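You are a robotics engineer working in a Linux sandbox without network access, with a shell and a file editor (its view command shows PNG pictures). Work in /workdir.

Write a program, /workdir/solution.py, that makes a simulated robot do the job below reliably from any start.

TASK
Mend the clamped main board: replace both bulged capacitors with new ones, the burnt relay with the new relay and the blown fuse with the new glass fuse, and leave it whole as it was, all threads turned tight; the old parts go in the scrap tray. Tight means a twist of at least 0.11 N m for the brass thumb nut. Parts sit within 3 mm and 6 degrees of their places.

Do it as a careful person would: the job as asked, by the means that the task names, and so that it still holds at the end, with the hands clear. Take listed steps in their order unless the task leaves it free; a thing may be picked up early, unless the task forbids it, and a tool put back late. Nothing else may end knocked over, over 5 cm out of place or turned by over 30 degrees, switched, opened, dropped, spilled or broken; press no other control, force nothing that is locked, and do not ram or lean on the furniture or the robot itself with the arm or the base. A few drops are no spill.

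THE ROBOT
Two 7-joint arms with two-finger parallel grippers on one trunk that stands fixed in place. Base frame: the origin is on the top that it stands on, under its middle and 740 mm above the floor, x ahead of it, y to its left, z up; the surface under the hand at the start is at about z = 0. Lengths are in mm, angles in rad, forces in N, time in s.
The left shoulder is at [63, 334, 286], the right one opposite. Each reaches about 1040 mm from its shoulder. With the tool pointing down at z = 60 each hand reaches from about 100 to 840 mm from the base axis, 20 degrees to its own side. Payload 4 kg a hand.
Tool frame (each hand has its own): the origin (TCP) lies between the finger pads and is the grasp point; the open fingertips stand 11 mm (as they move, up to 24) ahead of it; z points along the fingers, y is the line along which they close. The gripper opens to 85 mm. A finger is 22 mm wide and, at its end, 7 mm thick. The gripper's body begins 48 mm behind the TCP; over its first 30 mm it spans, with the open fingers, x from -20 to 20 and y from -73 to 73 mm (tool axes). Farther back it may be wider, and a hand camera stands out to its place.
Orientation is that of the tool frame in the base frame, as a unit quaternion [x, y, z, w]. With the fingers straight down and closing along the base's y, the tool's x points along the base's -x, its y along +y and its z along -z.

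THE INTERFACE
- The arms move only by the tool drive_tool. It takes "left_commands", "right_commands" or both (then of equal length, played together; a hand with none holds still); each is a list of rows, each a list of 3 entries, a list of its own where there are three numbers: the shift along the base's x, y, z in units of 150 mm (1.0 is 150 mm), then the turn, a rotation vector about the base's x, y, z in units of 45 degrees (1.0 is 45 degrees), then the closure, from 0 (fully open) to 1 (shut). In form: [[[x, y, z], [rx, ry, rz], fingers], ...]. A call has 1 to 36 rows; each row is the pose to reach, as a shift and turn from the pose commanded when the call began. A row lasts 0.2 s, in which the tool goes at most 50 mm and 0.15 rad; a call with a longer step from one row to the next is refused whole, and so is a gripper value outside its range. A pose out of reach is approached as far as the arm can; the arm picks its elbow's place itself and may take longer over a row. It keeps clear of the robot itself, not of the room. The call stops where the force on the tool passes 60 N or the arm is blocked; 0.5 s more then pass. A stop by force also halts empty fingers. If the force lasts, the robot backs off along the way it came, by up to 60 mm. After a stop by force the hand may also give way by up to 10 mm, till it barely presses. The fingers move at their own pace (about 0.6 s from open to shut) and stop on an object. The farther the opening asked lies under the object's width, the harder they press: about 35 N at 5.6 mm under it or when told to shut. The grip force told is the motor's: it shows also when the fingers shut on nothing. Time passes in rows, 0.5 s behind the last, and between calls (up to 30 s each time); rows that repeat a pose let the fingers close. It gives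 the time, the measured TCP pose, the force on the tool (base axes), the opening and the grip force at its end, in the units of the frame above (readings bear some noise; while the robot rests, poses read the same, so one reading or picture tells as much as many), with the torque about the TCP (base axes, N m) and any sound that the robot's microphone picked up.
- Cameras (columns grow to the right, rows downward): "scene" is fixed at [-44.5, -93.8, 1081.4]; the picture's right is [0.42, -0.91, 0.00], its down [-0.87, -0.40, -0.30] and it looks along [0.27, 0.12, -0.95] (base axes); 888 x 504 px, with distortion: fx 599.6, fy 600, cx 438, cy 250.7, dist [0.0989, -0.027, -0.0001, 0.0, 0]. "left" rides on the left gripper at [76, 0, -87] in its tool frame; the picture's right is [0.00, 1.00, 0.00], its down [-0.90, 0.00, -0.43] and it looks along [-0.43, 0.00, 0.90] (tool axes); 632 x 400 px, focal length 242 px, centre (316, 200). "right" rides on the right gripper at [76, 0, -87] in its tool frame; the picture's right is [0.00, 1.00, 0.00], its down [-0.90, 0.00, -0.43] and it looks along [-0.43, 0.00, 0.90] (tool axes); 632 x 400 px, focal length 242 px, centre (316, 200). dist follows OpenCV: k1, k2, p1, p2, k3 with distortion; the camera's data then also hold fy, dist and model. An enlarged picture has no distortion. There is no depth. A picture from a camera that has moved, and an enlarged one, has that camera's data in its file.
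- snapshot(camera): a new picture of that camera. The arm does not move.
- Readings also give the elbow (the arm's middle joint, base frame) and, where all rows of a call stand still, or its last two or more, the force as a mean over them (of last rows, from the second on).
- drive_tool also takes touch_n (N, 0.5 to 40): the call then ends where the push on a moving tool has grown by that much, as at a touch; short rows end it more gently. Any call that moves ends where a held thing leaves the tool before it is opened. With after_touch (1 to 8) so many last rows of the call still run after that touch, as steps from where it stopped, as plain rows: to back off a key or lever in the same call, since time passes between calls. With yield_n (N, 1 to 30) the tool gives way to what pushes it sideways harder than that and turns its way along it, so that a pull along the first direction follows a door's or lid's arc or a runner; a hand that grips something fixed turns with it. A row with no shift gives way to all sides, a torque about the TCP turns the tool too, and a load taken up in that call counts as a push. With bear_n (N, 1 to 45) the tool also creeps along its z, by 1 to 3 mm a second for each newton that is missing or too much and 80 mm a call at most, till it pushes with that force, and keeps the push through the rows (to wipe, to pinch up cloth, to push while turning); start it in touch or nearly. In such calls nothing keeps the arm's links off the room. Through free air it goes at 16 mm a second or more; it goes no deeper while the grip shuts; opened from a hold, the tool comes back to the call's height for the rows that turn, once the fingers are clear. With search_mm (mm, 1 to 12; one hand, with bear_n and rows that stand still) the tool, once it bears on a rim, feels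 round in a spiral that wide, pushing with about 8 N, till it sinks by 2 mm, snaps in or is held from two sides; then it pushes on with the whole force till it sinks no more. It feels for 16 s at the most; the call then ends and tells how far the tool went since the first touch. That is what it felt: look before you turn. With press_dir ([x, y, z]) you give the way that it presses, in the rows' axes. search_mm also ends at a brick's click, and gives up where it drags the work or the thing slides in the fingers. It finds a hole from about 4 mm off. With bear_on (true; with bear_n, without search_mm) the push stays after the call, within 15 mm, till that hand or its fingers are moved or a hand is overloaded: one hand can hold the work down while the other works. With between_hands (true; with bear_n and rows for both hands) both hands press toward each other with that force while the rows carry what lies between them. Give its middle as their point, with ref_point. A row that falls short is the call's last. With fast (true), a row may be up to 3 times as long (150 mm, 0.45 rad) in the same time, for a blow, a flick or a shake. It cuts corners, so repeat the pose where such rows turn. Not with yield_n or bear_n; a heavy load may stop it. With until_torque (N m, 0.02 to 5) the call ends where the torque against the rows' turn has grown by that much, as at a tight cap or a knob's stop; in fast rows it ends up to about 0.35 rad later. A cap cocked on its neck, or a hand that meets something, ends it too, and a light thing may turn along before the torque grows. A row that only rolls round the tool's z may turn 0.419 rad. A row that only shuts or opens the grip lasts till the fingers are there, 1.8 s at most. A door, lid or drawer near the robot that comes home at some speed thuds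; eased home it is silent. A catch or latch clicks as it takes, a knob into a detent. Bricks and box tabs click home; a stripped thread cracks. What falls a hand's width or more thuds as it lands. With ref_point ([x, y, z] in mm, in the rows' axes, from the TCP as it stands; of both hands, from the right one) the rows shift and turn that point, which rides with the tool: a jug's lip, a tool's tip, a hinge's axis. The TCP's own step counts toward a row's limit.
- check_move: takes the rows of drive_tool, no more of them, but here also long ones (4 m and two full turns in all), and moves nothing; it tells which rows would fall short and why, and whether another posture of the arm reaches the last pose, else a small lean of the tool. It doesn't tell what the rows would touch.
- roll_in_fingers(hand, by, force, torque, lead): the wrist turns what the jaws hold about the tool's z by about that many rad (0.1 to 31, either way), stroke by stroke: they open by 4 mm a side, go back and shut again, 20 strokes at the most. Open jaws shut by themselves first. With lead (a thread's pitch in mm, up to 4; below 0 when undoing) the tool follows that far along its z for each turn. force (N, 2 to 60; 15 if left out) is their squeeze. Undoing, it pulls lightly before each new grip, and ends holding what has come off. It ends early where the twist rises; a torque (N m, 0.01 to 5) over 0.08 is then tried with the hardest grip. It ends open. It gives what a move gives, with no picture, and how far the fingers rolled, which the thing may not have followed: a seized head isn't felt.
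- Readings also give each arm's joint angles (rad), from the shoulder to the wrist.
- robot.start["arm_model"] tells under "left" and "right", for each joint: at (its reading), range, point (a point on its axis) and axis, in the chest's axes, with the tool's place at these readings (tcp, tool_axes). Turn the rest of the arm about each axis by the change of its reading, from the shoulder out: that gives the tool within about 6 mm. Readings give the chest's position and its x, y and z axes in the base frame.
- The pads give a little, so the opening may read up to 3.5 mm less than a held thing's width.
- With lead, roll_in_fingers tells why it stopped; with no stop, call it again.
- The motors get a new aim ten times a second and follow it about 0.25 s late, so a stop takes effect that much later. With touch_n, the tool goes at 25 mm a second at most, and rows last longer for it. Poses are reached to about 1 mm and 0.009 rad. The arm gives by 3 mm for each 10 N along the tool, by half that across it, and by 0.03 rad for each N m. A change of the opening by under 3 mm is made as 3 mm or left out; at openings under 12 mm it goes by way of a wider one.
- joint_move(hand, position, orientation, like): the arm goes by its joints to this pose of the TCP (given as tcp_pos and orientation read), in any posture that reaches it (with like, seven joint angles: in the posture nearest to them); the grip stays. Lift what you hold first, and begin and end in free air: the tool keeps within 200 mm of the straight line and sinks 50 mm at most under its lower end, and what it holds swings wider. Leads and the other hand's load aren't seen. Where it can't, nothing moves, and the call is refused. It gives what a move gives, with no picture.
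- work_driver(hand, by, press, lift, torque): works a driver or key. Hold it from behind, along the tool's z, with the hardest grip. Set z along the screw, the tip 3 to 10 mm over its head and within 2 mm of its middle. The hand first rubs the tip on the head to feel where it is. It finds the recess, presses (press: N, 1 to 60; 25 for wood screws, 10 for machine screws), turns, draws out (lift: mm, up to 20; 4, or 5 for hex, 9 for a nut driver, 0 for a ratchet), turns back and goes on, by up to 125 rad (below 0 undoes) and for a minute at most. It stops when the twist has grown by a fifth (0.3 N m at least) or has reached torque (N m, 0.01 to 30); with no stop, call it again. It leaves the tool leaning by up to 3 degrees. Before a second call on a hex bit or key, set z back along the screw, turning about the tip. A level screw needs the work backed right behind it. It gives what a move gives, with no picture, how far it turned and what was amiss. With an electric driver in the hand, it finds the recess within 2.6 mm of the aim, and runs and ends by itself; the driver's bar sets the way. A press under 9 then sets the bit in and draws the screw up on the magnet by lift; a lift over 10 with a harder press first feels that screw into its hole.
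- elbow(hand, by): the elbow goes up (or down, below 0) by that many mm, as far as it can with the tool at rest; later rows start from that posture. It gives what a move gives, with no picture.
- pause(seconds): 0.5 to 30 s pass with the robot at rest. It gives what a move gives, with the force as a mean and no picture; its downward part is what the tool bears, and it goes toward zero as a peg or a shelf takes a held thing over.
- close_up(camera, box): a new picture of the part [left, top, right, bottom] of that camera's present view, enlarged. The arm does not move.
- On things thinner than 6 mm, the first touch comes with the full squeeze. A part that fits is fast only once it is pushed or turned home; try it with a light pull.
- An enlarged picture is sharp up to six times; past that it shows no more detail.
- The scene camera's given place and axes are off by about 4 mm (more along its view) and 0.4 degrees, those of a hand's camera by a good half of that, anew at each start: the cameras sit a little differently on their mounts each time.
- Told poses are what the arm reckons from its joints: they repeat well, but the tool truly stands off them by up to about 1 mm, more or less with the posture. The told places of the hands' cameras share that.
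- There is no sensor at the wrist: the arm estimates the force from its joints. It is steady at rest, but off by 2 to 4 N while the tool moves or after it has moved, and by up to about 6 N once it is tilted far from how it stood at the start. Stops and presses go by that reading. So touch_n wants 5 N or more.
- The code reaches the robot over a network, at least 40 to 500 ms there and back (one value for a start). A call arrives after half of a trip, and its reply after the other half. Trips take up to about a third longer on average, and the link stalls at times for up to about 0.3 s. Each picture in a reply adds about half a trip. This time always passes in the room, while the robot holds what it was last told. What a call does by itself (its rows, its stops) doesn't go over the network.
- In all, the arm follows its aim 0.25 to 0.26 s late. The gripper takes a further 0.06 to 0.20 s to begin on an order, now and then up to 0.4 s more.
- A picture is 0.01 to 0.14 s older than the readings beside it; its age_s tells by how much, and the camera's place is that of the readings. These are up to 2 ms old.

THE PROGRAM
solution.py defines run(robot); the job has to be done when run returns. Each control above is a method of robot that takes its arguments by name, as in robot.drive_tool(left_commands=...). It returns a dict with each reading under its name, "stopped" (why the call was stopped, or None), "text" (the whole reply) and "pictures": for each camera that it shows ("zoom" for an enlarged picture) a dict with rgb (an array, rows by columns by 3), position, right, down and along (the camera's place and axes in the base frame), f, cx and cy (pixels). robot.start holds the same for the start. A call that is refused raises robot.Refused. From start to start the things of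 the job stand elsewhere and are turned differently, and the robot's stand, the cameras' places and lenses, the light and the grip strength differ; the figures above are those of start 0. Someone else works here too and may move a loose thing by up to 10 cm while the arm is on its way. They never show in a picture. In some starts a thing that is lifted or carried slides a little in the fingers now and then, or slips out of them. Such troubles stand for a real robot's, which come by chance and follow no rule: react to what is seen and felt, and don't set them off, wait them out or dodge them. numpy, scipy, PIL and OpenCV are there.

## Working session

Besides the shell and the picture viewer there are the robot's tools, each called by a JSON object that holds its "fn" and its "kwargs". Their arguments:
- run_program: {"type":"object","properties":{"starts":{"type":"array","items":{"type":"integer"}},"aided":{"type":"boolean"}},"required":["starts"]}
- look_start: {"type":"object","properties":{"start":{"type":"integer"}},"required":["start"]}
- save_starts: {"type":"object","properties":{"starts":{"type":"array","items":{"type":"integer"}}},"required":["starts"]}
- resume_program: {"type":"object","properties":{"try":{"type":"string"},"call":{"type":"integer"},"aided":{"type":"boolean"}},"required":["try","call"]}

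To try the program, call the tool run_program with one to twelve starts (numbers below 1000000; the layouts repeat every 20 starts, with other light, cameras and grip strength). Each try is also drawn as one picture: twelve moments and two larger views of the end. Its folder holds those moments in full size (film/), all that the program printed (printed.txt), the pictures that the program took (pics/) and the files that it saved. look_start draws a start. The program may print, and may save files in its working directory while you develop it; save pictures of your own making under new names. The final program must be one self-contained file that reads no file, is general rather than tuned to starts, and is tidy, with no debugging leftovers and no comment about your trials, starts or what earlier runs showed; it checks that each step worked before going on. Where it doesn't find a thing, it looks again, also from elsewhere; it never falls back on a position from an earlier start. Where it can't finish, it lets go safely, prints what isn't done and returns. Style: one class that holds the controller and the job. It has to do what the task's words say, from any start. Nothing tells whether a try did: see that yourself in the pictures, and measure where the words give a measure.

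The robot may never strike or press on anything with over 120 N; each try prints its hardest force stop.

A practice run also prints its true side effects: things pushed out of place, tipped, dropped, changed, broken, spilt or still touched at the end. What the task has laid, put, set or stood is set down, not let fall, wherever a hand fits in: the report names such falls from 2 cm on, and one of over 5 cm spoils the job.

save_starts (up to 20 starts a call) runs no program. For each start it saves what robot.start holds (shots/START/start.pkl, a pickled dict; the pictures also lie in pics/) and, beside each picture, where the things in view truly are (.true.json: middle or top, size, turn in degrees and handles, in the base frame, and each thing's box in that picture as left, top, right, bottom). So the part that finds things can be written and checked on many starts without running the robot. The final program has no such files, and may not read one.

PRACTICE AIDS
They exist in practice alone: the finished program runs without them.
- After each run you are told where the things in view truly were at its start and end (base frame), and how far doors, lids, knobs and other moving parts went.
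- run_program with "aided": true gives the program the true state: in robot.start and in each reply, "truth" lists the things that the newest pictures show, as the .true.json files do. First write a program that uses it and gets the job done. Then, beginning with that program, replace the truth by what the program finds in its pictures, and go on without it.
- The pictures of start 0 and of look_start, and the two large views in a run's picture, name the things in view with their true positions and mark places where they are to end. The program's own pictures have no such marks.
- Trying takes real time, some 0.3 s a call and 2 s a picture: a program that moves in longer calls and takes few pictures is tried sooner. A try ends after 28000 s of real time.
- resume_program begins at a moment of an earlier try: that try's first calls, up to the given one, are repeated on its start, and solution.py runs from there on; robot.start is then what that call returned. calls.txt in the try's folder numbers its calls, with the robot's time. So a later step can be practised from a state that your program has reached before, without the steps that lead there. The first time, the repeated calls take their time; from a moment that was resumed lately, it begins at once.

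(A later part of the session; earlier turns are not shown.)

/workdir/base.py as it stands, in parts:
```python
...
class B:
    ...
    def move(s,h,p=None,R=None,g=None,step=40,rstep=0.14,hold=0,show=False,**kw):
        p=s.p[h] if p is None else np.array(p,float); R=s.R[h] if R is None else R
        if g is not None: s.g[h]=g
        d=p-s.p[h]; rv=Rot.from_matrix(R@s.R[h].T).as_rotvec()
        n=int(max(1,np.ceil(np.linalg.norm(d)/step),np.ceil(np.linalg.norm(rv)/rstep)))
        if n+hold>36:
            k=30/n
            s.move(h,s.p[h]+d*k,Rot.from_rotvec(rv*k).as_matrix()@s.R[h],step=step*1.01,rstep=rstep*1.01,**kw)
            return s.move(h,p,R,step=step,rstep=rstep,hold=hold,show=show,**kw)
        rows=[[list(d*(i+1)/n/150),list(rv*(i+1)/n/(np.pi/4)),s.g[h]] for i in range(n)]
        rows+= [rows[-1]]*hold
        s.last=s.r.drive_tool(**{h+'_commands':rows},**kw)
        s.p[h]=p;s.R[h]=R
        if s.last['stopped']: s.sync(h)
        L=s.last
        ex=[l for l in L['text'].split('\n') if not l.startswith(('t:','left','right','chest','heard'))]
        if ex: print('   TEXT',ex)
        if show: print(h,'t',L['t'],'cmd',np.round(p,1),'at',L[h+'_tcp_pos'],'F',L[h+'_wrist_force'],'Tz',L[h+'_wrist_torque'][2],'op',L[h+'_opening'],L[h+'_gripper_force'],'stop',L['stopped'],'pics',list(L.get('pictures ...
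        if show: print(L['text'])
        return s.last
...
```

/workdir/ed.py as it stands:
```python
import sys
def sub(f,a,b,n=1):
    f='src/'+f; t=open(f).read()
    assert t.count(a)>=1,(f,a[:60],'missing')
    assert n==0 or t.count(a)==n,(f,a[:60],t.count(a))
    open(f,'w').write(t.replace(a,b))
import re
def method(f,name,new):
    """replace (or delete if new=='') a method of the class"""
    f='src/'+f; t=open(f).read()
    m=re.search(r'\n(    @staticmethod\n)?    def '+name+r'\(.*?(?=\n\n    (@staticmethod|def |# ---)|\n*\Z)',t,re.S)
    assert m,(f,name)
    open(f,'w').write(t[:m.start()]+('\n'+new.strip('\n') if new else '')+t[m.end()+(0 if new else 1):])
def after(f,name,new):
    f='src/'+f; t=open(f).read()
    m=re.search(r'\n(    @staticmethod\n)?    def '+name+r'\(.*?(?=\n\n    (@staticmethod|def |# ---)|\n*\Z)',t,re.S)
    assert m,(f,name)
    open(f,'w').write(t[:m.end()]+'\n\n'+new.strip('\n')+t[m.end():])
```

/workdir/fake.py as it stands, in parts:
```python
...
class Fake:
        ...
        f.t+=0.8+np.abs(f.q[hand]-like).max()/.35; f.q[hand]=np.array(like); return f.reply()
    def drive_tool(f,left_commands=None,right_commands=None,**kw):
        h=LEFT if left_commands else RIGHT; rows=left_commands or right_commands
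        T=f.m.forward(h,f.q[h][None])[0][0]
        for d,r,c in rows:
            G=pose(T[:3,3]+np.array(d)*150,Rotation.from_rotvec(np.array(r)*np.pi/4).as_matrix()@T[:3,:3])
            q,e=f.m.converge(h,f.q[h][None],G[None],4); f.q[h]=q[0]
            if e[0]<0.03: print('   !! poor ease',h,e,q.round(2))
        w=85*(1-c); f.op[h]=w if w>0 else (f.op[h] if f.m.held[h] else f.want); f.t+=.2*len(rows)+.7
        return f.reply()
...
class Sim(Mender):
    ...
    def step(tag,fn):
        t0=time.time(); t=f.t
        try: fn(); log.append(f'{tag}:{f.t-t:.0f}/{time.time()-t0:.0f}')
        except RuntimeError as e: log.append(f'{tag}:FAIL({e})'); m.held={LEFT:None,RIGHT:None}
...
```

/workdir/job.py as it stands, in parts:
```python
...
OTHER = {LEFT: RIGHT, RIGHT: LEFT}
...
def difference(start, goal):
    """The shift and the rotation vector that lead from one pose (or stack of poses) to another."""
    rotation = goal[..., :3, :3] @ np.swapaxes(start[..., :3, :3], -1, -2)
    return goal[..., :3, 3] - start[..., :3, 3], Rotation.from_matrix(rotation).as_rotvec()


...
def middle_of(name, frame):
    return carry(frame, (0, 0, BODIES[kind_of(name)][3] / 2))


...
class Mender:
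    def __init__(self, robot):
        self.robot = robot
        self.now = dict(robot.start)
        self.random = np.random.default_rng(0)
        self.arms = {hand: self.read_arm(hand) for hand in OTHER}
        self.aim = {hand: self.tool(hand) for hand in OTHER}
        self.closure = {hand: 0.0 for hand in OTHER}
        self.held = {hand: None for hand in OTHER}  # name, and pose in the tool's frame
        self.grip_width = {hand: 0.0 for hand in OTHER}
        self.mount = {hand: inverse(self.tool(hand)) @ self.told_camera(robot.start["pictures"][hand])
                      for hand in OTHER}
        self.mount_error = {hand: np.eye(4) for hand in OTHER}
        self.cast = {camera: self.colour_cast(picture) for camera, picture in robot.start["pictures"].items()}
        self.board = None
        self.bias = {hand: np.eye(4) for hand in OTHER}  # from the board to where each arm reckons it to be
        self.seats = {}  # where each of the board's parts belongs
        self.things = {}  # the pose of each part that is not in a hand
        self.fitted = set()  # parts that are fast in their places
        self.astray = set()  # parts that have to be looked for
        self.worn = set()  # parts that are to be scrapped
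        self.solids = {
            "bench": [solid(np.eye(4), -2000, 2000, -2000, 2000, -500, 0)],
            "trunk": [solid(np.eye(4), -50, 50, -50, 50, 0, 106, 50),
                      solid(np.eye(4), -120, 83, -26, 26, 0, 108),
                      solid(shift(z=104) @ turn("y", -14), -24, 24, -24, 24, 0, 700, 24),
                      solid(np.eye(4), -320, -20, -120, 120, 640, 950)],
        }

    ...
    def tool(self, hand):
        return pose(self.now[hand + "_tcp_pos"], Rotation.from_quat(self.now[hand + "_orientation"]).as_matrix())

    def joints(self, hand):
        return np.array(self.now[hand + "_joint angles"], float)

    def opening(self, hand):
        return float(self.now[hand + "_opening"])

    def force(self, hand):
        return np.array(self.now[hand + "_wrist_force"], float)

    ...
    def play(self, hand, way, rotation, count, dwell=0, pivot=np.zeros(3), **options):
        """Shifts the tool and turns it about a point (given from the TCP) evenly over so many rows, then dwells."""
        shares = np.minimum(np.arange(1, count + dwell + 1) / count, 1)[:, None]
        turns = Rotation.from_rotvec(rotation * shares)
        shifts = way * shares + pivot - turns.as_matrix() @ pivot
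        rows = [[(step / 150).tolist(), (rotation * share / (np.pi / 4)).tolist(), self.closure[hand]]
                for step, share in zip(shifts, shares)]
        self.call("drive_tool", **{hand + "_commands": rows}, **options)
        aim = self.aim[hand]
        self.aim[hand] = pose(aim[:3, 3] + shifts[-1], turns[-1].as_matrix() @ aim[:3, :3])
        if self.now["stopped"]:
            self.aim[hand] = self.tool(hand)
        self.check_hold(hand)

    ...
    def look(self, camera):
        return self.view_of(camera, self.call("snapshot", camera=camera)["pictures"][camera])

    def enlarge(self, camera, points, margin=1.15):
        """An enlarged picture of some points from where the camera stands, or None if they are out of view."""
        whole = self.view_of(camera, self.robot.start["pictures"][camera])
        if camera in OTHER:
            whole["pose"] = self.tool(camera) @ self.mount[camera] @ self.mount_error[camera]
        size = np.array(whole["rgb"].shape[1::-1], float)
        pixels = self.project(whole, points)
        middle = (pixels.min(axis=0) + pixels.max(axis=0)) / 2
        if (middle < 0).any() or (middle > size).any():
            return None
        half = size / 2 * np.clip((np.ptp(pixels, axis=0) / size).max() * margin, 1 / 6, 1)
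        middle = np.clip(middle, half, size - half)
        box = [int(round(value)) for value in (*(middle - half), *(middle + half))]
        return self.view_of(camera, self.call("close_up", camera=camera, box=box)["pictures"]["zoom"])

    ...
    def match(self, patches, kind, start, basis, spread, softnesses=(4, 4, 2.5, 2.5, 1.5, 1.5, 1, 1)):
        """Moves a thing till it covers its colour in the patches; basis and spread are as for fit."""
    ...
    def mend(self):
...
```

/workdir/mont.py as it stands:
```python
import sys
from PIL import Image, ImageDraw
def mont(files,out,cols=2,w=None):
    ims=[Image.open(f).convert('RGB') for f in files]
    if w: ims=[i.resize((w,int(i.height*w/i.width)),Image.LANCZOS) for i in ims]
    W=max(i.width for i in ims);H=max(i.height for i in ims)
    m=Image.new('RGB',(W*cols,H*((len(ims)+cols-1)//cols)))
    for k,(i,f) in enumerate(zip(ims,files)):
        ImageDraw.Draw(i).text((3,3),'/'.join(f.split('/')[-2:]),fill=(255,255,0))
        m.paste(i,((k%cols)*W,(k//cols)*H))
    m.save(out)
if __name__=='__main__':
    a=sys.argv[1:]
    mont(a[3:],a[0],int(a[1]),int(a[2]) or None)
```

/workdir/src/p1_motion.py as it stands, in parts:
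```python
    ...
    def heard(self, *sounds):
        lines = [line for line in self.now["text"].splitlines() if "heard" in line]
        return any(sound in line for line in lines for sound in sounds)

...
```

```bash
        raise RuntimeError(f"the {name} does not go into its socket")

    def clip_in(self, name, socket):
        """Presses the new fuse into the empty clips."""
        hand = self.get_hold_of(name, (LEFT, RIGHT))
        seat = self.bias[hand] @ self.seats[socket]
        middle = shift(z=BODIES["fuse"][3] / 2)
        for offset in OFFSETS:
            grip = self.held[hand][1] @ middle
            tools = [(abs(roll - 90) / 7, seat @ middle @ turn("y", flip) @ turn("z", roll) @ inverse(grip))
                     for flip in (0, 180) for roll in range(0, 360, 5)]
            tools = [(np.degrees(np.arcsin(abs(tool[2, 1]))) / 7, tool) for _, tool in tools if tool[2, 2] < -0.5]
            planned = self.approach(hand, self.from_above(tools), 15, ["clips"])[1]
            self.measure_hold(hand)
            tool = shift(*offset) @ planned @ grip @ inverse(self.held[hand][1] @ middle)
            self.glide(hand, shift(z=HOVER) @ tool)
            if self.press_home(hand, tool, 5):
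                self.fitted.add(name)
                return self.release(hand, 15)
            self.glide(hand, shift(z=HOVER) @ tool)
        raise RuntimeError(f"the {name} does not go into its clips")

    # ---------------------------------------------------------------- the job

    def back_off(self):
        """After a trouble: frees the fingers of what is fast, and draws the hands up."""
        for hand in OTHER:
            self.aim[hand] = self.tool(hand)
            if self.held[hand] and self.held[hand][0] in self.fitted:
                self.let_go(hand)
            if not self.held[hand] and self.closure[hand] == 1:
                self.set_fingers(hand, self.grip_width[hand] + 10)
            if self.height(hand) < 130:
                self.move_by(hand, z=HOVER, pace=10)

    def attempt(self, step, *arguments):
        """Does a step of the job; after a trouble it takes the step up again from how things then are."""
        for _ in range(6):
            try:
                return step(*arguments)
            except (RuntimeError, self.robot.Refused) as error:
                trouble = error
                print(f"Trouble: {trouble}.")
            try:
                self.back_off()
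            except (RuntimeError, self.robot.Refused) as error:
                print(f"Trouble: {error}.")
        raise RuntimeError(trouble)

    def mend(self):
        nuts = ("left nut", "right nut")
        self.attempt(self.set_up)
        for nut in nuts:
            self.attempt(self.take_nut_off, nut)
        self.attempt(self.take_cover_off)
        for old, new in zip([*self.attempt(self.find_bulged), "relay", "fuse"], (*NEW_PARTS, "new fuse")):
            self.attempt(self.scrap, old)
            self.attempt(self.clip_in if old == "fuse" else self.plug_in, new, old)
        self.attempt(self.put_cover_on)
        for nut in nuts:
            self.attempt(self.put_nut_on, nut)
        for hand in OTHER:
            self.attempt(self.rest, hand)
'''
open('src/p4_job.py','w').write(t)
sub('p4_job.py','for name in ("first new capacitor", "second new capacitor", "new relay"):','for name in NEW_PARTS:')
sub('p0_head.py','HOVER = 55.0\n','''NEW_PARTS = ("first new capacitor", "second new capacitor", "new relay")
HOVER = 55.0
OFFSETS = np.array([(0, 0, 0), (0, 0, 0), (0, 1, 0), (0, -1, 0), (1, 0, 0), (-1, 0, 0), (1, 1, 0), (-1, -1, 0), (1, -1, 0),
                    (-1, 1, 0)], float)  # tried in turn where a part misses its place
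''')
E
python3 e3.py && python3 build.py && python3 -c "import job" && cat > t1.py <<'E'
from vw import *
def bp(f,ns,kind,mid):
    m=mender(f); V=[load(glob.glob(f+f'/v{n:03d}*.png')[0],m) for n in ns]
    of=m.fit
    def fit(*a): r=of(*a); print('   fit',r[0][2,2].round(2),r[1].round(2)); return r
    m.fit=fit
    F,sh=m.best_pose(V,kind,np.array(mid,float)); print(kind,middle_of(kind,F),F[:3,2],round(sh,2))
    return [overlay(m,v,kind,F,200) for v in V]+[compare(m,v,kind,F,200) for v in V]
f='runs/013_start209'
ims=bp(f,[40,41],'nut',(190.75,-59.67,92))+bp(f,[43,44],'nut',(189.4,119,92))+bp(f,[46,47],'nut',(189.4,-59.4,90))
v=load('runs/011_start109/v014_open'); r=Mender.rays(v,[(398,343)])[0]; e=v['pose'][:3,3]; p=e+r*(43-e[2])/r[2]
ims+=bp('runs/011_start109',[14],'nut',p)
grid(ims,8)
E
OMP_NUM_THREADS=1 python3 t1.py
```

```text
   fit 0.98 0.35
   fit -0.98 0.33
nut [188.92 -59.07  89.9 ] [-0.17  0.08  0.98] 0.79
   fit 1.0 0.53
   fit -1.0 0.38
nut [189.37 118.96  90.62] [-0.02 -0.    1.  ] 0.9
nut [189.19 -60.92  92.92] [0.06 0.96 0.28] 0.16
nut [222.81  60.58  44.76] [ 0.85  0.28 -0.45] 0.91
```

View /workdir/v/a.png

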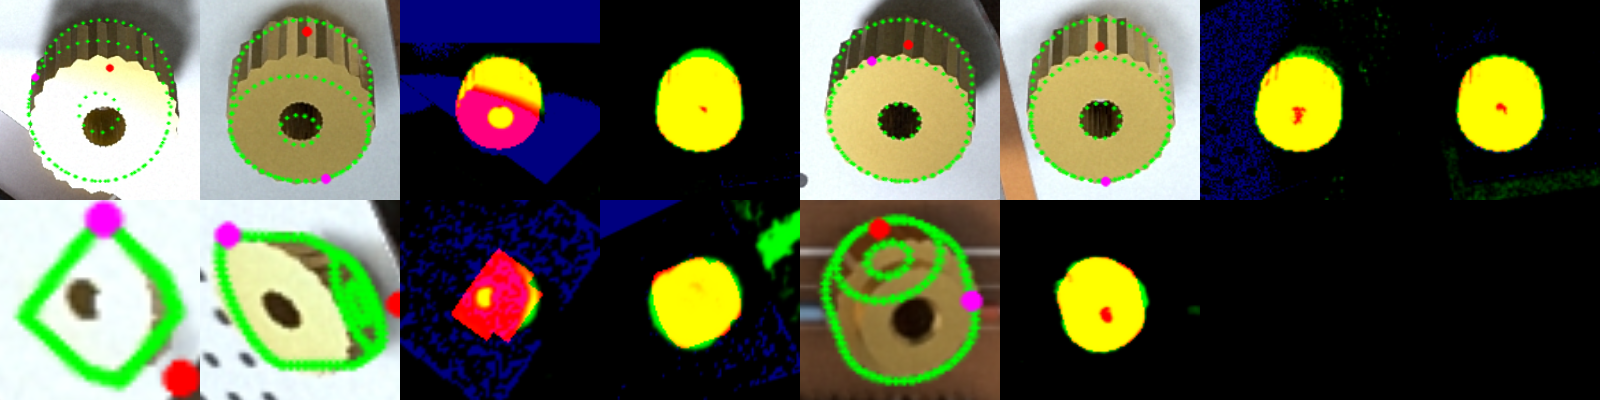

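```bash
cd /workdir && cat > dev.py <<'E'

import json, pickle, time, base64, zlib, traceback, sys
class Dev(Mender):
    tag='x'; done=(); calls=0; npic=0
    def __init__(s,robot,state=None):
        s.t0=time.time(); s.logf=open('log.txt','w'); s.results=[]
        if state is None: super().__init__(robot)
        else:
            s.__dict__.update(state); s.done=list(s.results); s.results=[]
            class R:
                start=state['start']; Refused=robot.Refused
                def __getattr__(_,k): return getattr(robot,k)
            for p in R.start['pictures'].values(): p['rgb']=np.zeros(p['rgb'],np.uint8)
            s.robot=R()
    def log(s,*a):
        with np.printoptions(precision=2,suppress=True,linewidth=250):
            print(f"[{s.calls} t={s.now['t']:.0f} r={time.time()-s.t0:.0f}]",*a,file=s.logf,flush=True)
    def where(s,n=3):
        f=sys._getframe(2); o=[]
        while f:
            c=f.f_code.co_name
            if c not in('call','play','drive','move_by','glide','swing','travel','look','enlarge','keep','attempt','mend','run','<genexpr>','<listcomp>','wrap') and 'solution' in f.f_code.co_filename+'solution' and hasattr(Mender,c): o.append(c)
            f=f.f_back
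        return o[:n]
    def call(s,control,**k):
        try: r=super().call(control,**k)
        except s.robot.Refused as e: s.log('REFUSED',control,e); raise
        s.calls+=1
        ex=[l for l in r['text'].split('\n') if l and not l.startswith(('t:','left','right','chest','truth'))]
        if control not in('snapshot','close_up'):
            h=k.get('hand') or ('left' if 'left_commands' in k else 'right')
            n=len(k.get(h+'_commands',[]))
            s.log('  ',control[:1],h[0],n,'/'.join(s.where(2)),np.array(r[h+'_tcp_pos']),'F',np.array(r[h+'_wrist_force']),'Tz',r[h+'_wrist_torque'][2],'op',r[h+'_opening'],('STOP '+r['stopped'][:150]) if r['stopped'] else '',*[e[:300] for e in ex if not e.startswith('stopped')])
        return r
    def keep(s,view):
        if view is None: return None
        s.npic+=1; n=f"v{s.npic:03d}_{(s.where(1)+['x'])[0]}_{s.tag}".replace(' ','_')
        cv2.imwrite(n+'.png',view['rgb'][...,::-1])
        d={k:v for k,v in view.items() if k in('camera','told','dist','pose','focal','centre')}
        d.update(tool={h:s.tool(h) for h in OTHER},opening={h:s.opening(h) for h in OTHER},joints={h:s.joints(h) for h in OTHER},held=dict(s.held),things=dict(s.things),board=s.board,truth=s.now.get('truth'),seats=s.seats,bias=s.bias)
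        pickle.dump(d,open(n+'.pkl','wb')); s.log('pic',n); return view
    def look(s,c): return s.keep(super().look(c))
    def enlarge(s,*a,**k): return s.keep(super().enlarge(*a,**k))
    def save(s):
        d={k:v for k,v in s.__dict__.items() if k not in('robot','logf','t0','done')}
        d['now']={k:v for k,v in s.now.items() if k!='pictures'}
        d['start']={**s.robot.start,'pictures':{c:{**p,'rgb':p['rgb'].shape} for c,p in s.robot.start['pictures'].items()}}
        pickle.dump(d,open(f'state_{s.calls}.pkl','wb'))
    def attempt(s,step,*a):
        if len(s.results)<len(s.done): s.results.append(s.done[len(s.results)]); return s.results[-1]
        s.save(); s.tag=str(a[0]) if a else step.__name__; s.log('STEP',step.__name__,*a)
        if step.__name__ in STOP: raise SystemExit
        def wrap(*a):
            try: return step(*a)
            except Exception as e: s.log('TROUBLE',repr(e),'/'.join(f.name for f in traceback.extract_tb(e.__traceback__)[1:])); raise
        r=super().attempt(wrap,*a); s.results.append(r); return r
    def back_off(s): super().back_off(); s.save()
    def search(s,n):
        super().search(n); F=s.things[n]; s.log('FOUND',n,middle_of(n,F),'z',F[:3,2],'x',F[:3,0])
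    def best_pose(s,v,k,m): r=super().best_pose(v,k,m); s.log('best',k,len(v),m,round(r[1],2)); return r
    def delta(s,n,a,b): return middle_of(n,b)-middle_of(n,a),np.degrees(difference(a,b)[1])
    def measure_hold(s,h):
        n,g=s.held[h]; super().measure_hold(h); G=s.held[h][1]; s.log('hold',n,'mid',middle_of(n,G),'d',*s.delta(n,g,G))
    def glance(s,h,n):
        a=s.things[n]; r=super().glance(h,n); s.log('glance',n,r,*s.delta(n,a,s.things[n])); return r
    def sight_in_hand(s,l,f,n): r=super().sight_in_hand(l,f,n); s.log('sight',n,*s.delta(n,f,r)); return r
    def find_holes(s,h,k,seat): r=super().find_holes(h,k,seat); s.log('holes',r[:3,3],r[:3,3]-seat[:3,3]); return r
STOP=(); STATE=None
def run(robot):
    s=Dev(robot,STATE and pickle.loads(zlib.decompress(base64.b64decode(STATE))))
    try: s.mend()
    except SystemExit: pass
    except Exception: traceback.print_exc(limit=-3); s.save()
    print('calls',s.calls,'t',s.now['t'],'real',round(time.time()-s.t0))
E
cat > build.py <<'E'
"""build.py [dev.py] [state.pkl] [stop=step] [other dev files]"""
import sys,glob,base64,zlib
t=''.join(open(f).read() for f in sorted(glob.glob('src/p*.py')))
open('job.py','w').write(t)
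for f in sys.argv[1:]:
    if f.endswith('.pkl'): t+='\nSTATE=%r\n'%base64.b64encode(zlib.compress(open(f,'rb').read())).decode()
    elif f.startswith('stop='): t+='\nSTOP=%r\n'%f[5:].split(',')
    else: t+='\n'+open(f).read()
open('solution.py','w').write(t)
E
python3 build.py dev.py && python3 -c "import solution"
```

```text
(no output)
```

{"fn": "run_program", "kwargs": {"starts": [201,205,208,217], "aided": true}}

```text
start 201: the program ran to its end; ended at 1682 s after 1005 calls; force stops 0; side effects: mb cap0 is still touched; picture: runs/014_start201/film.png
truly, at the start (base frame, mm): shield cover middle [290.0, 130.0, 60.0], turned -90.0 degrees; filter capacitor middle [469.0, -77.0, 11.0], turned 155.0 degrees; filter capacitor middle [158.0, -30.0, 11.0], turned 28.0 degrees; relay middle [377.0, -66.0, 7.0], turned -126.0 degrees; glass fuse middle [244.0, -130.0, 31.0], turned -90.0 degrees; brass thumb nut middle [290.0, 219.0, 90.0], turned -90.0 degrees; brass thumb nut middle [290.0, 41.0, 90.0], turned -90.0 degrees; blown fuse middle [241.0, 130.0, 46.0], turned -90.0 degrees; scrap top [420.0, 380.0, 4.0], turned -90.0 degrees; lock ring middle [480.0, 565.0, 6.0], turned -90.0 degrees; magnet sleeve middle [480.0, 640.0, 15.0], turned -90.0 degrees; television leaflet middle [629.0, 730.0, 133.0], turned -90.0 degrees; button board middle [411.0, 680.0, 28.0], turned -90.0 degrees; six-pole ring middle [335.0, 570.0, 21.0], turned -90.0 degrees; scrap tray middle [420.0, 380.0, 14.0], turned -90.0 degrees; main board leaflet middle [620.0, 27.0, 133.0], turned -88.0 degrees
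truly, at the end (base frame, mm): shield cover middle [370.0, -259.0, 24.0], turned 180.0 degrees; filter capacitor middle [287.0, 171.0, 125.0], turned -88.0 degrees; filter capacitor middle [289.0, 147.0, 53.0], turned -90.0 degrees; filter capacitor middle [158.0, -30.0, 11.0], turned 28.0 degrees; relay middle [377.0, -66.0, 7.0], turned -126.0 degrees; glass fuse middle [244.0, -130.0, 31.0], turned -90.0 degrees; brass thumb nut middle [160.0, 159.0, 7.0], turned -8.0 degrees; brass thumb nut middle [159.0, 70.0, 7.0], turned 170.0 degrees; bulged capacitor middle [439.0, 378.0, 15.0], turned -133.0 degrees; bulged capacitor middle [290.0, 112.0, 52.0], turned -90.0 degrees; burnt relay middle [290.0, 76.0, 45.0], turned -90.0 degrees; blown fuse middle [241.0, 130.0, 46.0], turned -90.0 degrees; scrap top [420.0, 380.0, 4.0], turned -90.0 degrees; scrap tray middle [420.0, 380.0, 14.0], turned -90.0 degrees; main board leaflet middle [620.0, 27.0, 133.0], turned -88.0 degrees; four-pole ring middle [255.0, 570.0, 21.0], turned -90.0 degrees
Trouble: the first new capacitor is no longer where it was.
Trouble: the first new capacitor does not go into its socket.
Trouble: the first new capacitor does not go into its socket.
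Trouble: the first new capacitor does not go into its socket.
Trouble: the first new capacitor does not go into its socket.
Trouble: the first new capacitor does not go into its socket.
Traceback (most recent call last):
  File "solution.py", line 1993, in mend
    self.attempt(self.clip_in if old == "fuse" else self.plug_in, new, old)
    ~~~~~~~~~~~~^^^^^^^^^^^^^^^^^^^^^^^^^^^^^^^^^^^^^^^^^^^^^^^^^^^^^^^^^^^
  File "solution.py", line 2055, in attempt
    r=super().attempt(wrap,*a); s.results.append(r); return r
  File "solution.py", line 1983, in attempt
    raise RuntimeError(trouble)
RuntimeError: the first new capacitor does not go into its socket
calls 1005 t 1682.2 real 2676

start 205: the program ran to its end; ended at 610 s after 279 calls; force stops 1, the hardest at 60 N; side effects: none; picture: runs/014_start205/film.png
truly, at the start (base frame, mm): shield cover middle [290.0, 30.0, 60.0], turned -90.0 degrees; filter capacitor middle [363.0, -184.0, 11.0], turned -17.0 degrees; filter capacitor middle [470.0, -280.0, 11.0], turned -177.0 degrees; relay middle [157.0, 39.0, 7.0], turned 165.0 degrees; glass fuse middle [244.0, -230.0, 31.0], turned -90.0 degrees; brass thumb nut middle [290.0, 119.0, 90.0], turned -90.0 degrees; brass thumb nut middle [290.0, -59.0, 90.0], turned -90.0 degrees; blown fuse middle [241.0, 30.0, 46.0], turned -90.0 degrees; scrap top [420.0, 280.0, 4.0], turned -90.0 degrees; main board leaflet middle [571.0, -23.0, 133.0], turned -89.0 degrees; scrap tray middle [420.0, 280.0, 14.0], turned -90.0 degrees
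truly, at the end (base frame, mm): shield cover middle [369.0, -421.0, 24.0], turned -90.0 degrees; filter capacitor middle [363.0, -184.0, 11.0], turned -17.0 degrees; filter capacitor middle [290.0, 48.0, 52.0], turned -90.0 degrees; filter capacitor middle [470.0, -280.0, 11.0], turned -177.0 degrees; relay middle [157.0, 39.0, 7.0], turned 165.0 degrees; glass fuse middle [244.0, -230.0, 31.0], turned -90.0 degrees; brass thumb nut middle [251.0, 241.0, 7.0], turned -48.0 degrees; brass thumb nut middle [131.0, 151.0, 7.0], turned -36.0 degrees; bulged capacitor middle [404.0, 280.0, 15.0], turned -91.0 degrees; bulged capacitor middle [290.0, 12.0, 52.0], turned -90.0 degrees; burnt relay middle [290.0, -24.0, 45.0], turned -90.0 degrees; blown fuse middle [241.0, 30.0, 46.0], turned -90.0 degrees; scrap top [420.0, 280.0, 4.0], turned -90.0 degrees; main board leaflet middle [571.0, -23.0, 133.0], turned -89.0 degrees; six-pole ring middle [335.0, 470.0, 21.0], turned -90.0 degrees; purity ring middle [335.0, 540.0, 21.0], turned -90.0 degrees
Trouble: the cover slipped out of the right hand.
Trouble: no hand can get at the first new capacitor.
Trouble: no hand can get at the first new capacitor.
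Trouble: no hand can get at the first new capacitor.
Trouble: no hand can get at the first new capacitor.
Trouble: no hand can get at the first new capacitor.
Trouble: no hand can get at the first new capacitor.
Traceback (most recent call last):
  File "solution.py", line 1993, in mend
    self.attempt(self.clip_in if old == "fuse" else self.plug_in, new, old)
    ~~~~~~~~~~~~^^^^^^^^^^^^^^^^^^^^^^^^^^^^^^^^^^^^^^^^^^^^^^^^^^^^^^^^^^^
  File "solution.py", line 2055, in attempt
    r=super().attempt(wrap,*a); s.results.append(r); return r
  File "solution.py", line 1983, in attempt
    raise RuntimeError(trouble)
RuntimeError: no hand can get at the first new capacitor
calls 279 t 610.1 real 928

start 208: the program ran to its end; ended at 486 s after 215 calls; force stops 0; side effects: none; picture: runs/014_start208/film.png
truly, at the start (base frame, mm): shield cover middle [240.0, 30.0, 60.0], turned -90.0 degrees; filter capacitor middle [323.0, -180.0, 11.0], turned -144.0 degrees; filter capacitor middle [155.0, -75.0, 11.0], turned 76.0 degrees; relay middle [416.0, -70.0, 7.0], turned -116.0 degrees; glass fuse middle [194.0, -230.0, 31.0], turned -90.0 degrees; brass thumb nut middle [240.0, 119.0, 90.0], turned -90.0 degrees; brass thumb nut middle [240.0, -59.0, 90.0], turned -90.0 degrees; blown fuse middle [191.0, 30.0, 46.0], turned -90.0 degrees; scrap top [370.0, 280.0, 4.0], turned -90.0 degrees; scrap tray middle [370.0, 280.0, 14.0], turned -90.0 degrees; main board leaflet middle [571.0, 22.0, 133.0], turned -91.0 degrees; six-pole ring middle [285.0, 470.0, 21.0], turned -90.0 degrees; lock ring middle [430.0, 465.0, 6.0], turned -90.0 degrees; four-pole ring middle [205.0, 470.0, 21.0], turned -90.0 degrees
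truly, at the end (base frame, mm): shield cover middle [441.0, -419.0, 24.0], turned -135.0 degrees; filter capacitor middle [323.0, -180.0, 11.0], turned -144.0 degrees; filter capacitor middle [155.0, -75.0, 11.0], turned 76.0 degrees; relay middle [416.0, -70.0, 7.0], turned -116.0 degrees; glass fuse middle [194.0, -230.0, 31.0], turned -90.0 degrees; brass thumb nut middle [229.0, 240.0, 7.0], turned -24.0 degrees; brass thumb nut middle [351.0, -330.0, 7.0], turned -11.0 degrees; bulged capacitor middle [375.0, 307.0, 15.0], turned 0.0 degrees; burnt relay middle [240.0, -24.0, 45.0], turned -90.0 degrees; blown fuse middle [191.0, 30.0, 46.0], turned -90.0 degrees; scrap top [370.0, 280.0, 4.0], turned -90.0 degrees; scrap tray middle [370.0, 280.0, 14.0], turned -90.0 degrees; lock ring middle [430.0, 465.0, 6.0], turned -90.0 degrees; six-pole ring middle [285.0, 470.0, 21.0], turned -90.0 degrees; four-pole ring middle [205.0, 470.0, 21.0], turned -90.0 degrees; magnet sleeve middle [430.0, 540.0, 15.0], turned -90.0 degrees
Trouble: the left hand has no free way.
Trouble: the left hand has no free way.
Trouble: the left hand has no free way.
Trouble: the left hand has no free way.
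Trouble: the left hand has no free way.
Trouble: the left hand has no free way.
Traceback (most recent call last):
  File "solution.py", line 1993, in mend
    self.attempt(self.clip_in if old == "fuse" else self.plug_in, new, old)
    ~~~~~~~~~~~~^^^^^^^^^^^^^^^^^^^^^^^^^^^^^^^^^^^^^^^^^^^^^^^^^^^^^^^^^^^
  File "solution.py", line 2055, in attempt
    r=super().attempt(wrap,*a); s.results.append(r); return r
  File "solution.py", line 1983, in attempt
    raise RuntimeError(trouble)
RuntimeError: the left hand has no free way
calls 215 t 486.1 real 727

start 217: the program ran to its end; ended at 2368 s after 1290 calls; force stops 1, the hardest at 60 N; side effects: mb relay is still touched; picture: runs/014_start217/film.png
truly, at the start (base frame, mm): shield cover middle [290.0, 80.0, 60.0], turned -90.0 degrees; filter capacitor middle [478.0, -73.0, 11.0], turned 29.0 degrees; relay middle [295.0, -223.0, 7.0], turned 172.0 degrees; brass thumb nut middle [290.0, 169.0, 90.0], turned -90.0 degrees; brass thumb nut middle [290.0, -9.0, 90.0], turned -90.0 degrees; bulged capacitor middle [290.0, 134.0, 52.0], turned -90.0 degrees; blown fuse middle [241.0, 80.0, 46.0], turned -90.0 degrees; scrap top [420.0, 330.0, 4.0], turned -90.0 degrees; scrap tray middle [420.0, 330.0, 14.0], turned -90.0 degrees; main board leaflet middle [619.0, 35.0, 133.0], turned -90.0 degrees; lock ring middle [480.0, 515.0, 6.0], turned -90.0 degrees; six-pole ring middle [335.0, 520.0, 21.0], turned -90.0 degrees; magnet sleeve middle [480.0, 590.0, 15.0], turned -90.0 degrees; button board middle [411.0, 630.0, 28.0], turned -90.0 degrees; purity ring middle [335.0, 590.0, 21.0], turned -90.0 degrees; television leaflet middle [628.0, 680.0, 133.0], turned -90.0 degrees
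truly, at the end (base frame, mm): shield cover middle [429.0, -340.0, 24.0], turned -135.0 degrees; filter capacitor middle [290.0, 62.0, 52.0], turned -90.0 degrees; filter capacitor middle [290.0, 98.0, 52.0], turned -90.0 degrees; filter capacitor middle [290.0, 134.0, 53.0], turned -90.0 degrees; relay middle [580.0, -248.0, 117.0], turned 75.0 degrees; glass fuse middle [244.0, -180.0, 31.0], turned -90.0 degrees; brass thumb nut middle [251.0, 290.0, 7.0], turned -2.0 degrees; brass thumb nut middle [159.0, -70.0, 7.0], turned 179.0 degrees; bulged capacitor middle [418.0, 306.0, 15.0], turned -179.0 degrees; bulged capacitor middle [465.0, 354.0, 15.0], turned -2.0 degrees; burnt relay middle [382.0, 355.0, 11.0], turned 78.0 degrees; blown fuse middle [241.0, 80.0, 46.0], turned -90.0 degrees; scrap top [420.0, 330.0, 4.0], turned -90.0 degrees; main board leaflet middle [619.0, 35.0, 133.0], turned -90.0 degrees; six-pole ring middle [335.0, 520.0, 21.0], turned -90.0 degrees; purity ring middle [335.0, 590.0, 21.0], turned -90.0 degrees
Trouble: the left hand was held up: stopped in row 1 (left hand): the force on the tool passed its limit at 60 N (the readings are from after the stop); the commanded pose is now the measured one.
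Trouble: the left hand has no free way.
Trouble: the first new capacitor slipped out of the right hand.
Trouble: the first new capacitor slipped out of the right hand.
Trouble: the hands find no place to pass the first new capacitor.
Trouble: the right hand was held up: None.
Trouble: the left hand closed to 40.0 mm on the new relay.
Trouble: no hand gets the new relay by its top.
Trouble: no hand gets the new relay by its top.
Trouble: no hand gets the new relay by its top.
Trouble: no hand gets the new relay by its top.
Traceback (most recent call last):
  File "solution.py", line 1993, in mend
    self.attempt(self.clip_in if old == "fuse" else self.plug_in, new, old)
    ~~~~~~~~~~~~^^^^^^^^^^^^^^^^^^^^^^^^^^^^^^^^^^^^^^^^^^^^^^^^^^^^^^^^^^^
  File "solution.py", line 2055, in attempt
    r=super().attempt(wrap,*a); s.results.append(r); return r
  File "solution.py", line 1983, in attempt
    raise RuntimeError(trouble)
RuntimeError: no hand gets the new relay by its top
calls 1287 t 2368.0 real 3700
```

```bash
cd /workdir; cat > lg.py <<'E'
"""lg.py run from to [all] : compact log"""
import sys,re,glob
f=glob.glob('runs/*'+sys.argv[1]+'*/log.txt')[-1] if not sys.argv[1].startswith('runs') else sys.argv[1]+'/log.txt'
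a,b=int(sys.argv[2]),int(sys.argv[3]); pat=sys.argv[4] if len(sys.argv)>4 else None
for l in open(f):
    m=re.match(r'\[(\d+) t=(\d+) r=(\d+)\]',l)
    if m and a<=int(m[1])<=b and (pat=='all' or (re.search(pat,l) if pat else (l[m.end():m.end()+3]!='   ' and ' pic ' not in l or 'STOP' in l or 'heard' in l))):
        l=re.sub(r'\s+',' ',l[m.end():]).replace('[ ','[').replace(' ]',']').replace('capacitor','cap')
        l=re.sub(r'STOP stopped in row (\d+) \(\w+ hand\): (.{0,42}).*?(heard.*)?$',r'STOP r\1 \2 \3',l)
        print(m[1],'t'+m[2],l.strip()[:230])
E
python3 lg.py 014_start217 0 560 'STEP|TROUBLE|FOUND|heard|STOP|holes|REFUSED'
```

```text
0 t0 STEP set_up
26 t87 FOUND tray [421.1 331.62 14.] z [-0. 0. 1.] x [1. 0. -0.]
31 t93 FOUND foam [327.85 -179.64 10.] z [-0. 0. 1.] x [1. -0. 0.]
41 t106 FOUND first new cap [476.25 -74.48 11.] z [0.88 0.48 -0.] x [-0.48 0.88 0.02]
50 t125 FOUND second new cap [158.59 38.06 11.] z [0.7 -0.71 0.] x [-0.71 -0.7 0.02]
59 t145 FOUND new relay [295.17 -226.29 7.] z [-0.04 -1. -0.] x [1. -0.04 0.]
59 t145 STEP take_nut_off left nut
113 t286 STEP take_nut_off right nut
167 t418 STEP take_cover_off
188 t456 STEP find_bulged
191 t460 STEP scrap left cap
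203 t484 d l 4 take/pick_up [289.4 134.8 92.6] F [0.7 -3.1 0.] Tz -0.29 op 22.0 heard: pop
213 t496 STEP plug_in first new cap left cap
247 t569 pic v053_find_holes_first_new_cap
247 t569 holes [289.45 134.52 35.5] [-0.1 -0. 0.]
260 t587 pic v055_find_holes_first_new_cap
260 t587 holes [289.55 134.52 35.5] [0. 0. 0.]
274 t607 pic v057_find_holes_first_new_cap
274 t607 holes [289.15 134.42 35.5] [-0.4 -0.1 0.]
289 t628 pic v059_find_holes_first_new_cap
289 t628 holes [289.45 134.32 35.5] [-0.1 -0.2 0.]
304 t650 pic v061_find_holes_first_new_cap
304 t650 holes [289.35 134.12 35.5] [-0.2 -0.4 0.]
307 t654 d l 1 press_home/plug_in [294. 98.3 100.5] F [1.6 -0.9 7.2] Tz 0.16 op 21.6 STOP r1 the force on the tool passed its limit at
307 t654 TROUBLE RuntimeError('the left hand was held up: stopped in row 1 (left hand): the force on the tool passed its limit at 60 N (the readings are from after the stop); the commanded pose is now the measured one') plug_in/press_home/
324 t696 FOUND first new cap [161.29 162. 11.] z [0.04 -1. 0.] x [-0.96 -0.04 0.28]
361 t769 pic v075_find_holes_first_new_cap
361 t769 holes [289.45 134.62 35.5] [-0.1 0.1 0.]
373 t790 TROUBLE NoWay('the left hand has no free way') plug_in/approach
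389 t824 FOUND first new cap [157.7 149.11 11.] z [-0.05 1. -0.] x [0.96 0.05 0.27]
404 t855 j r 0 meet/hand_over [163.1 129.5 77.] F [-0.3 -0.5 0.8] Tz -0.37 op 0.0 STOP stopped (right hand): the held thing left the tool; the commanded pose is now the measured one stops so far: 1, the hardest at 60 N
404 t855 TROUBLE RuntimeError('the first new cap slipped out of the right hand') plug_in/fetch/hand_over/meet/travel/<genexpr>/swing/check_hold
416 t880 FOUND first new cap [107.61 157.27 11.] z [0.66 -0.75 0.] x [-0.53 -0.47 0.71]
430 t911 d r 2 take/pick_up [96. 170.6 80.1] F [-1.9 0.7 0.9] Tz -0.22 op 0.0 STOP r2 the held thing left the tool; the commande
430 t911 TROUBLE RuntimeError('the first new cap slipped out of the right hand') plug_in/fetch/pick_up/take/glide/drive/play/check_hold
459 t985 FOUND first new cap [108.8 157.76 20.] z [0. 0. -1.] x [-0.1 -1. -0.]
472 t1005 TROUBLE RuntimeError('the hands find no place to pass the first new cap') plug_in/fetch/hand_over/meet
486 t1031 FOUND first new cap [163.13 207.59 11.] z [-0.05 1. 0.] x [-0.96 -0.05 0.28]
501 t1057 REFUSED joint_move it found no way there; nothing moved
502 t1062 REFUSED joint_move it found no way there; nothing moved
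530 t1123 pic v115_find_holes_first_new_cap
530 t1123 holes [289.45 134.42 35.5] [-0.1 -0.1 0.]
540 t1138 d l 5 press_home/plug_in [291. 125.2 83.2] F [0.9 1. 15.2] Tz -0.09 op 22.0 heard: snap stops so far: 1, the hardest at 60 N
543 t1142 STEP scrap right cap
554 t1155 d l 4 take/pick_up [288.8 62.5 92.7] F [0.5 -1. -1.9] Tz -0.27 op 22.0 heard: pop stops so far: 1, the hardest at 60 N
```

```bash
cd /workdir && python3 lg.py 014_start217 213 273 all | grep -v ' pic ' | cut -c1-150; R=runs/014_start217; python3 mont.py v/a.png 4 400 $R/v04[5-9]*.png $R/v05[0-9]*.png $R/v061*.png
```

```text
213 t496 d l 3 release/put [421. 323. 96.2] F [0.3 -3.4 -3.1] Tz -0.2 op 34.3
213 t496 STEP plug_in first new cap left cap
214 t499 j l 0 rest/work_with [380.7 483.2 370.1] F [1.2 -1.8 -1.] Tz -0.24 op 34.3
215 t500 d r 1 set_fingers/reach_for [405.3 -416.6 369.4] F [-0.9 1.6 -1.5] Tz -0.13 op 34.1
216 t512 j r 0 approach/reach_for [464. -87. 85.2] F [-0.2 -0.1 0.8] Tz -0.26 op 34.1
217 t512 glance first new cap True [0.76 1.09 -0.96] [-0.43 0.17 0.31]
218 t514 d r 1 reach_for/take [465. -86. 84.6] F [-1.6 0.5 1.4] Tz -0.16 op 34.1
219 t515 d r 2 reach_for/take [464.4 -86.3 53.5] F [-3. 1.8 2.] Tz -0.17 op 34.1
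220 t517 d r 5 reach_for/take [464.7 -86.3 29.3] F [-2.4 0. 1.6] Tz -0.28 op 34.1
221 t518 d r 2 settle/reach_for [464.9 -86.2 29.8] F [-2.4 0. 1.7] Tz -0.28 op 34.1
222 t519 d r 1 set_fingers/close_on [464.7 -85.6 30.8] F [-1.3 2.3 5.4] Tz -0.18 op 21.6
223 t520 d r 4 take/pick_up [464.7 -85.7 43.2] F [-0.5 0.4 -1.9] Tz -0.35 op 21.6
224 t522 d r 2 take/pick_up [465.4 -85.9 86.1] F [-0.2 1. -1.1] Tz -0.22 op 21.6
225 t522 hold first new cap mid [-26.73 0.69 25.89] d [-9.76 0.69 5.55] [-2.25 17.14 0.26]
226 t523 d l 1 set_fingers/hand_over [380.9 483.2 369.8] F [1.1 -1.7 -1.] Tz -0.25 op 34.3
227 t526 j r 0 meet/hand_over [464.3 -85.1 175.5] F [0.1 -1. -1.4] Tz -0.39 op 21.1
228 t533 j r 0 meet/hand_over [288.5 45.3 217.6] F [-0.9 0.3 1.6] Tz -0.59 op 21.1
229 t542 j l 0 meet/hand_over [301.9 134.1 285.3] F [-0.3 -0.4 -0.8] Tz -0.19 op 34.3
230 t542 hold first new cap mid [-29.61 0.76 27.47] d [-2.88 0.07 1.58] [-17.23 1.57 7.]
231 t542 sight first new cap [2.04 0.18 -4.02] [8.41 -8.43 -12.63]
232 t545 d l 2 hand_over/fetch [303.7 114.1 272.5] F [0.1 0.2 -1.5] Tz -0.13 op 34.3
233 t545 sight first new cap [-0.18 -3.4 -0.21] [1.79 -1.37 -2.48]
234 t546 d l 1 hand_over/fetch [303.7 109.2 273.7] F [-0.8 -2.1 -0.6] Tz -0.29 op 34.3
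235 t548 d l 8 hand_over/fetch [296.6 92.2 246.7] F [-0.9 -0.3 -2.6] Tz -0.1 op 34.3
236 t550 d l 2 settle/hand_over [297.6 92.4 247.1] F [-0.5 -1.5 -2.6] Tz -0.16 op 34.3
237 t551 d l 2 settle/hand_over [297.6 92.6 245.8] F [-0.5 -1.1 -1.6] Tz -0.14 op 34.3
238 t552 d l 2 settle/hand_over [297.2 91.8 247.3] F [0.7 -2.5 -1.8] Tz -0.24 op 34.3
239 t553 d l 2 settle/hand_over [297.9 92.3 247.1] F [0.1 -1.2 -0.8] Tz -0.2 op 34.3
240 t554 d l 1 set_fingers/close_on [297. 92.5 246.8] F [-2.4 -1.2 -1.1] Tz -0.15 op 21.6
241 t556 d r 1 set_fingers/hand_over [288.2 45.4 217.4] F [-1.1 1.1 3.2] Tz -0.63 op 34.1
242 t557 d r 3 hand_over/fetch [292.6 -3.7 241.2] F [-0.1 0.9 0.2] Tz -0.56 op 34.1
243 t557 hold first new cap mid [-3.9 0.45 32.94] d [-3.96 0.45 9.12] [0.4 1.86 2.76]
244 t563 j r 0 rest/work_with [405.3 -416.7 369.9] F [-1.7 -1.1 -0.1] Tz -0.23 op 34.1
245 t569 d l 25 convey/approach [290.5 129.5 142.4] F [1.1 -3. 0.6] Tz -0.04 op 21.6
246 t569 hold first new cap mid [-12.22 0.51 39.28] d [-8.32 0.06 6.34] [0.96 22.9 0.3]
247 t569 holes [289.45 134.52 35.5] [-0.1 -0. 0.]
248 t571 d l 4 plug_in [292.6 107.1 141.3] F [1. -3. -1.1] Tz -0.03 op 21.6
249 t573 d l 2 press_home/plug_in [292.3 107.3 94.5] F [0.7 -1.9 -0.1] Tz -0.04 op 21.6
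250 t575 d l 2 settle/press_home [292.2 107.1 93.7] F [-0.6 -3.2 1.1] Tz -0.09 op 21.6
251 t576 d l 2 settle/press_home [292.8 107.6 93.6] F [0.3 -2.7 0.3] Tz -0.09 op 21.6
252 t577 d l 2 settle/press_home [292. 107.4 94.8] F [1.6 -1.7 0.7] Tz -0.06 op 21.6
253 t578 d l 2 settle/press_home [292.3 107.2 93.3] F [0.9 -1.8 1.] Tz -0.07 op 21.6
254 t580 d l 6 press_home/plug_in [292.4 107.2 88.7] F [-0.6 -1. 2.2] Tz -0.01 op 21.6
255 t583 d l 10 press_home/plug_in [292.5 106.7 86.] F [-1.9 -0.4 8.7] Tz -0.06 op 21.6
256 t585 d l 8 press_home/plug_in [292.5 106.4 85.9] F [-2.4 0.6 16.4] Tz -0.06 op 21.6
257 t586 d l 1 press_home/plug_in [292.5 106.7 86.] F [-0.9 -0.7 3.4] Tz -0.05 op 21.6
258 t587 d l 3 plug_in [292.3 107.1 140.6] F [0. -1. 1.2] Tz -0.26 op 21.6
259 t587 hold first new cap mid [-16.17 2.55 51.89] d [-3.95 2.04 12.61] [-10.47 -16.86 -20.35]
260 t587 holes [289.55 134.52 35.5] [0. 0. 0.]
261 t590 d l 5 plug_in [281.9 113.1 159.6] F [0.9 -2.7 -1.] Tz -0.07 op 21.6
262 t591 d l 2 press_home/plug_in [282.1 112.7 112.5] F [-0.1 -2.9 3.4] Tz 0.01 op 21.6
263 t592 d l 2 settle/press_home [282. 112.8 112.4] F [0.3 -3.1 3.3] Tz 0.0 op 21.6
264 t593 d l 2 settle/press_home [281.2 112.2 113.3] F [0.2 -2. 2.2] Tz -0.06 op 21.6
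265 t594 d l 2 settle/press_home [282. 112.8 113.2] F [0.4 -2. 1.9] Tz -0.09 op 21.6
266 t595 d l 2 settle/press_home [281.9 112.8 113.2] F [0.4 -2. 2.2] Tz -0.08 op 21.6
267 t597 d l 6 press_home/plug_in [281.9 112.8 107.6] F [1.1 -2.9 -0.1] Tz 0.09 op 21.6
268 t600 d l 10 press_home/plug_in [281.9 111.9 102.4] F [1.2 -2.2 1.4] Tz -0.03 op 21.6
269 t603 d l 11 press_home/plug_in [282. 112.2 99.8] F [-0.7 0.8 12.1] Tz -0.06 op 21.6
270 t605 d l 6 press_home/plug_in [282.1 112.2 99.6] F [-2.9 1.7 19.6] Tz -0.07 op 21.6
271 t606 d l 1 press_home/plug_in [281.8 112.7 99.9] F [-0.4 -2. 3.7] Tz -0.11 op 21.6
272 t607 d l 3 plug_in [281.5 112.5 159.6] F [-1.9 -2.7 -1.3] Tz -0.24 op 21.6
273 t607 hold first new cap mid [-14. 2.53 45.53] d [2.17 -0.02 -6.36] [4.82 5.88 21.57]
```

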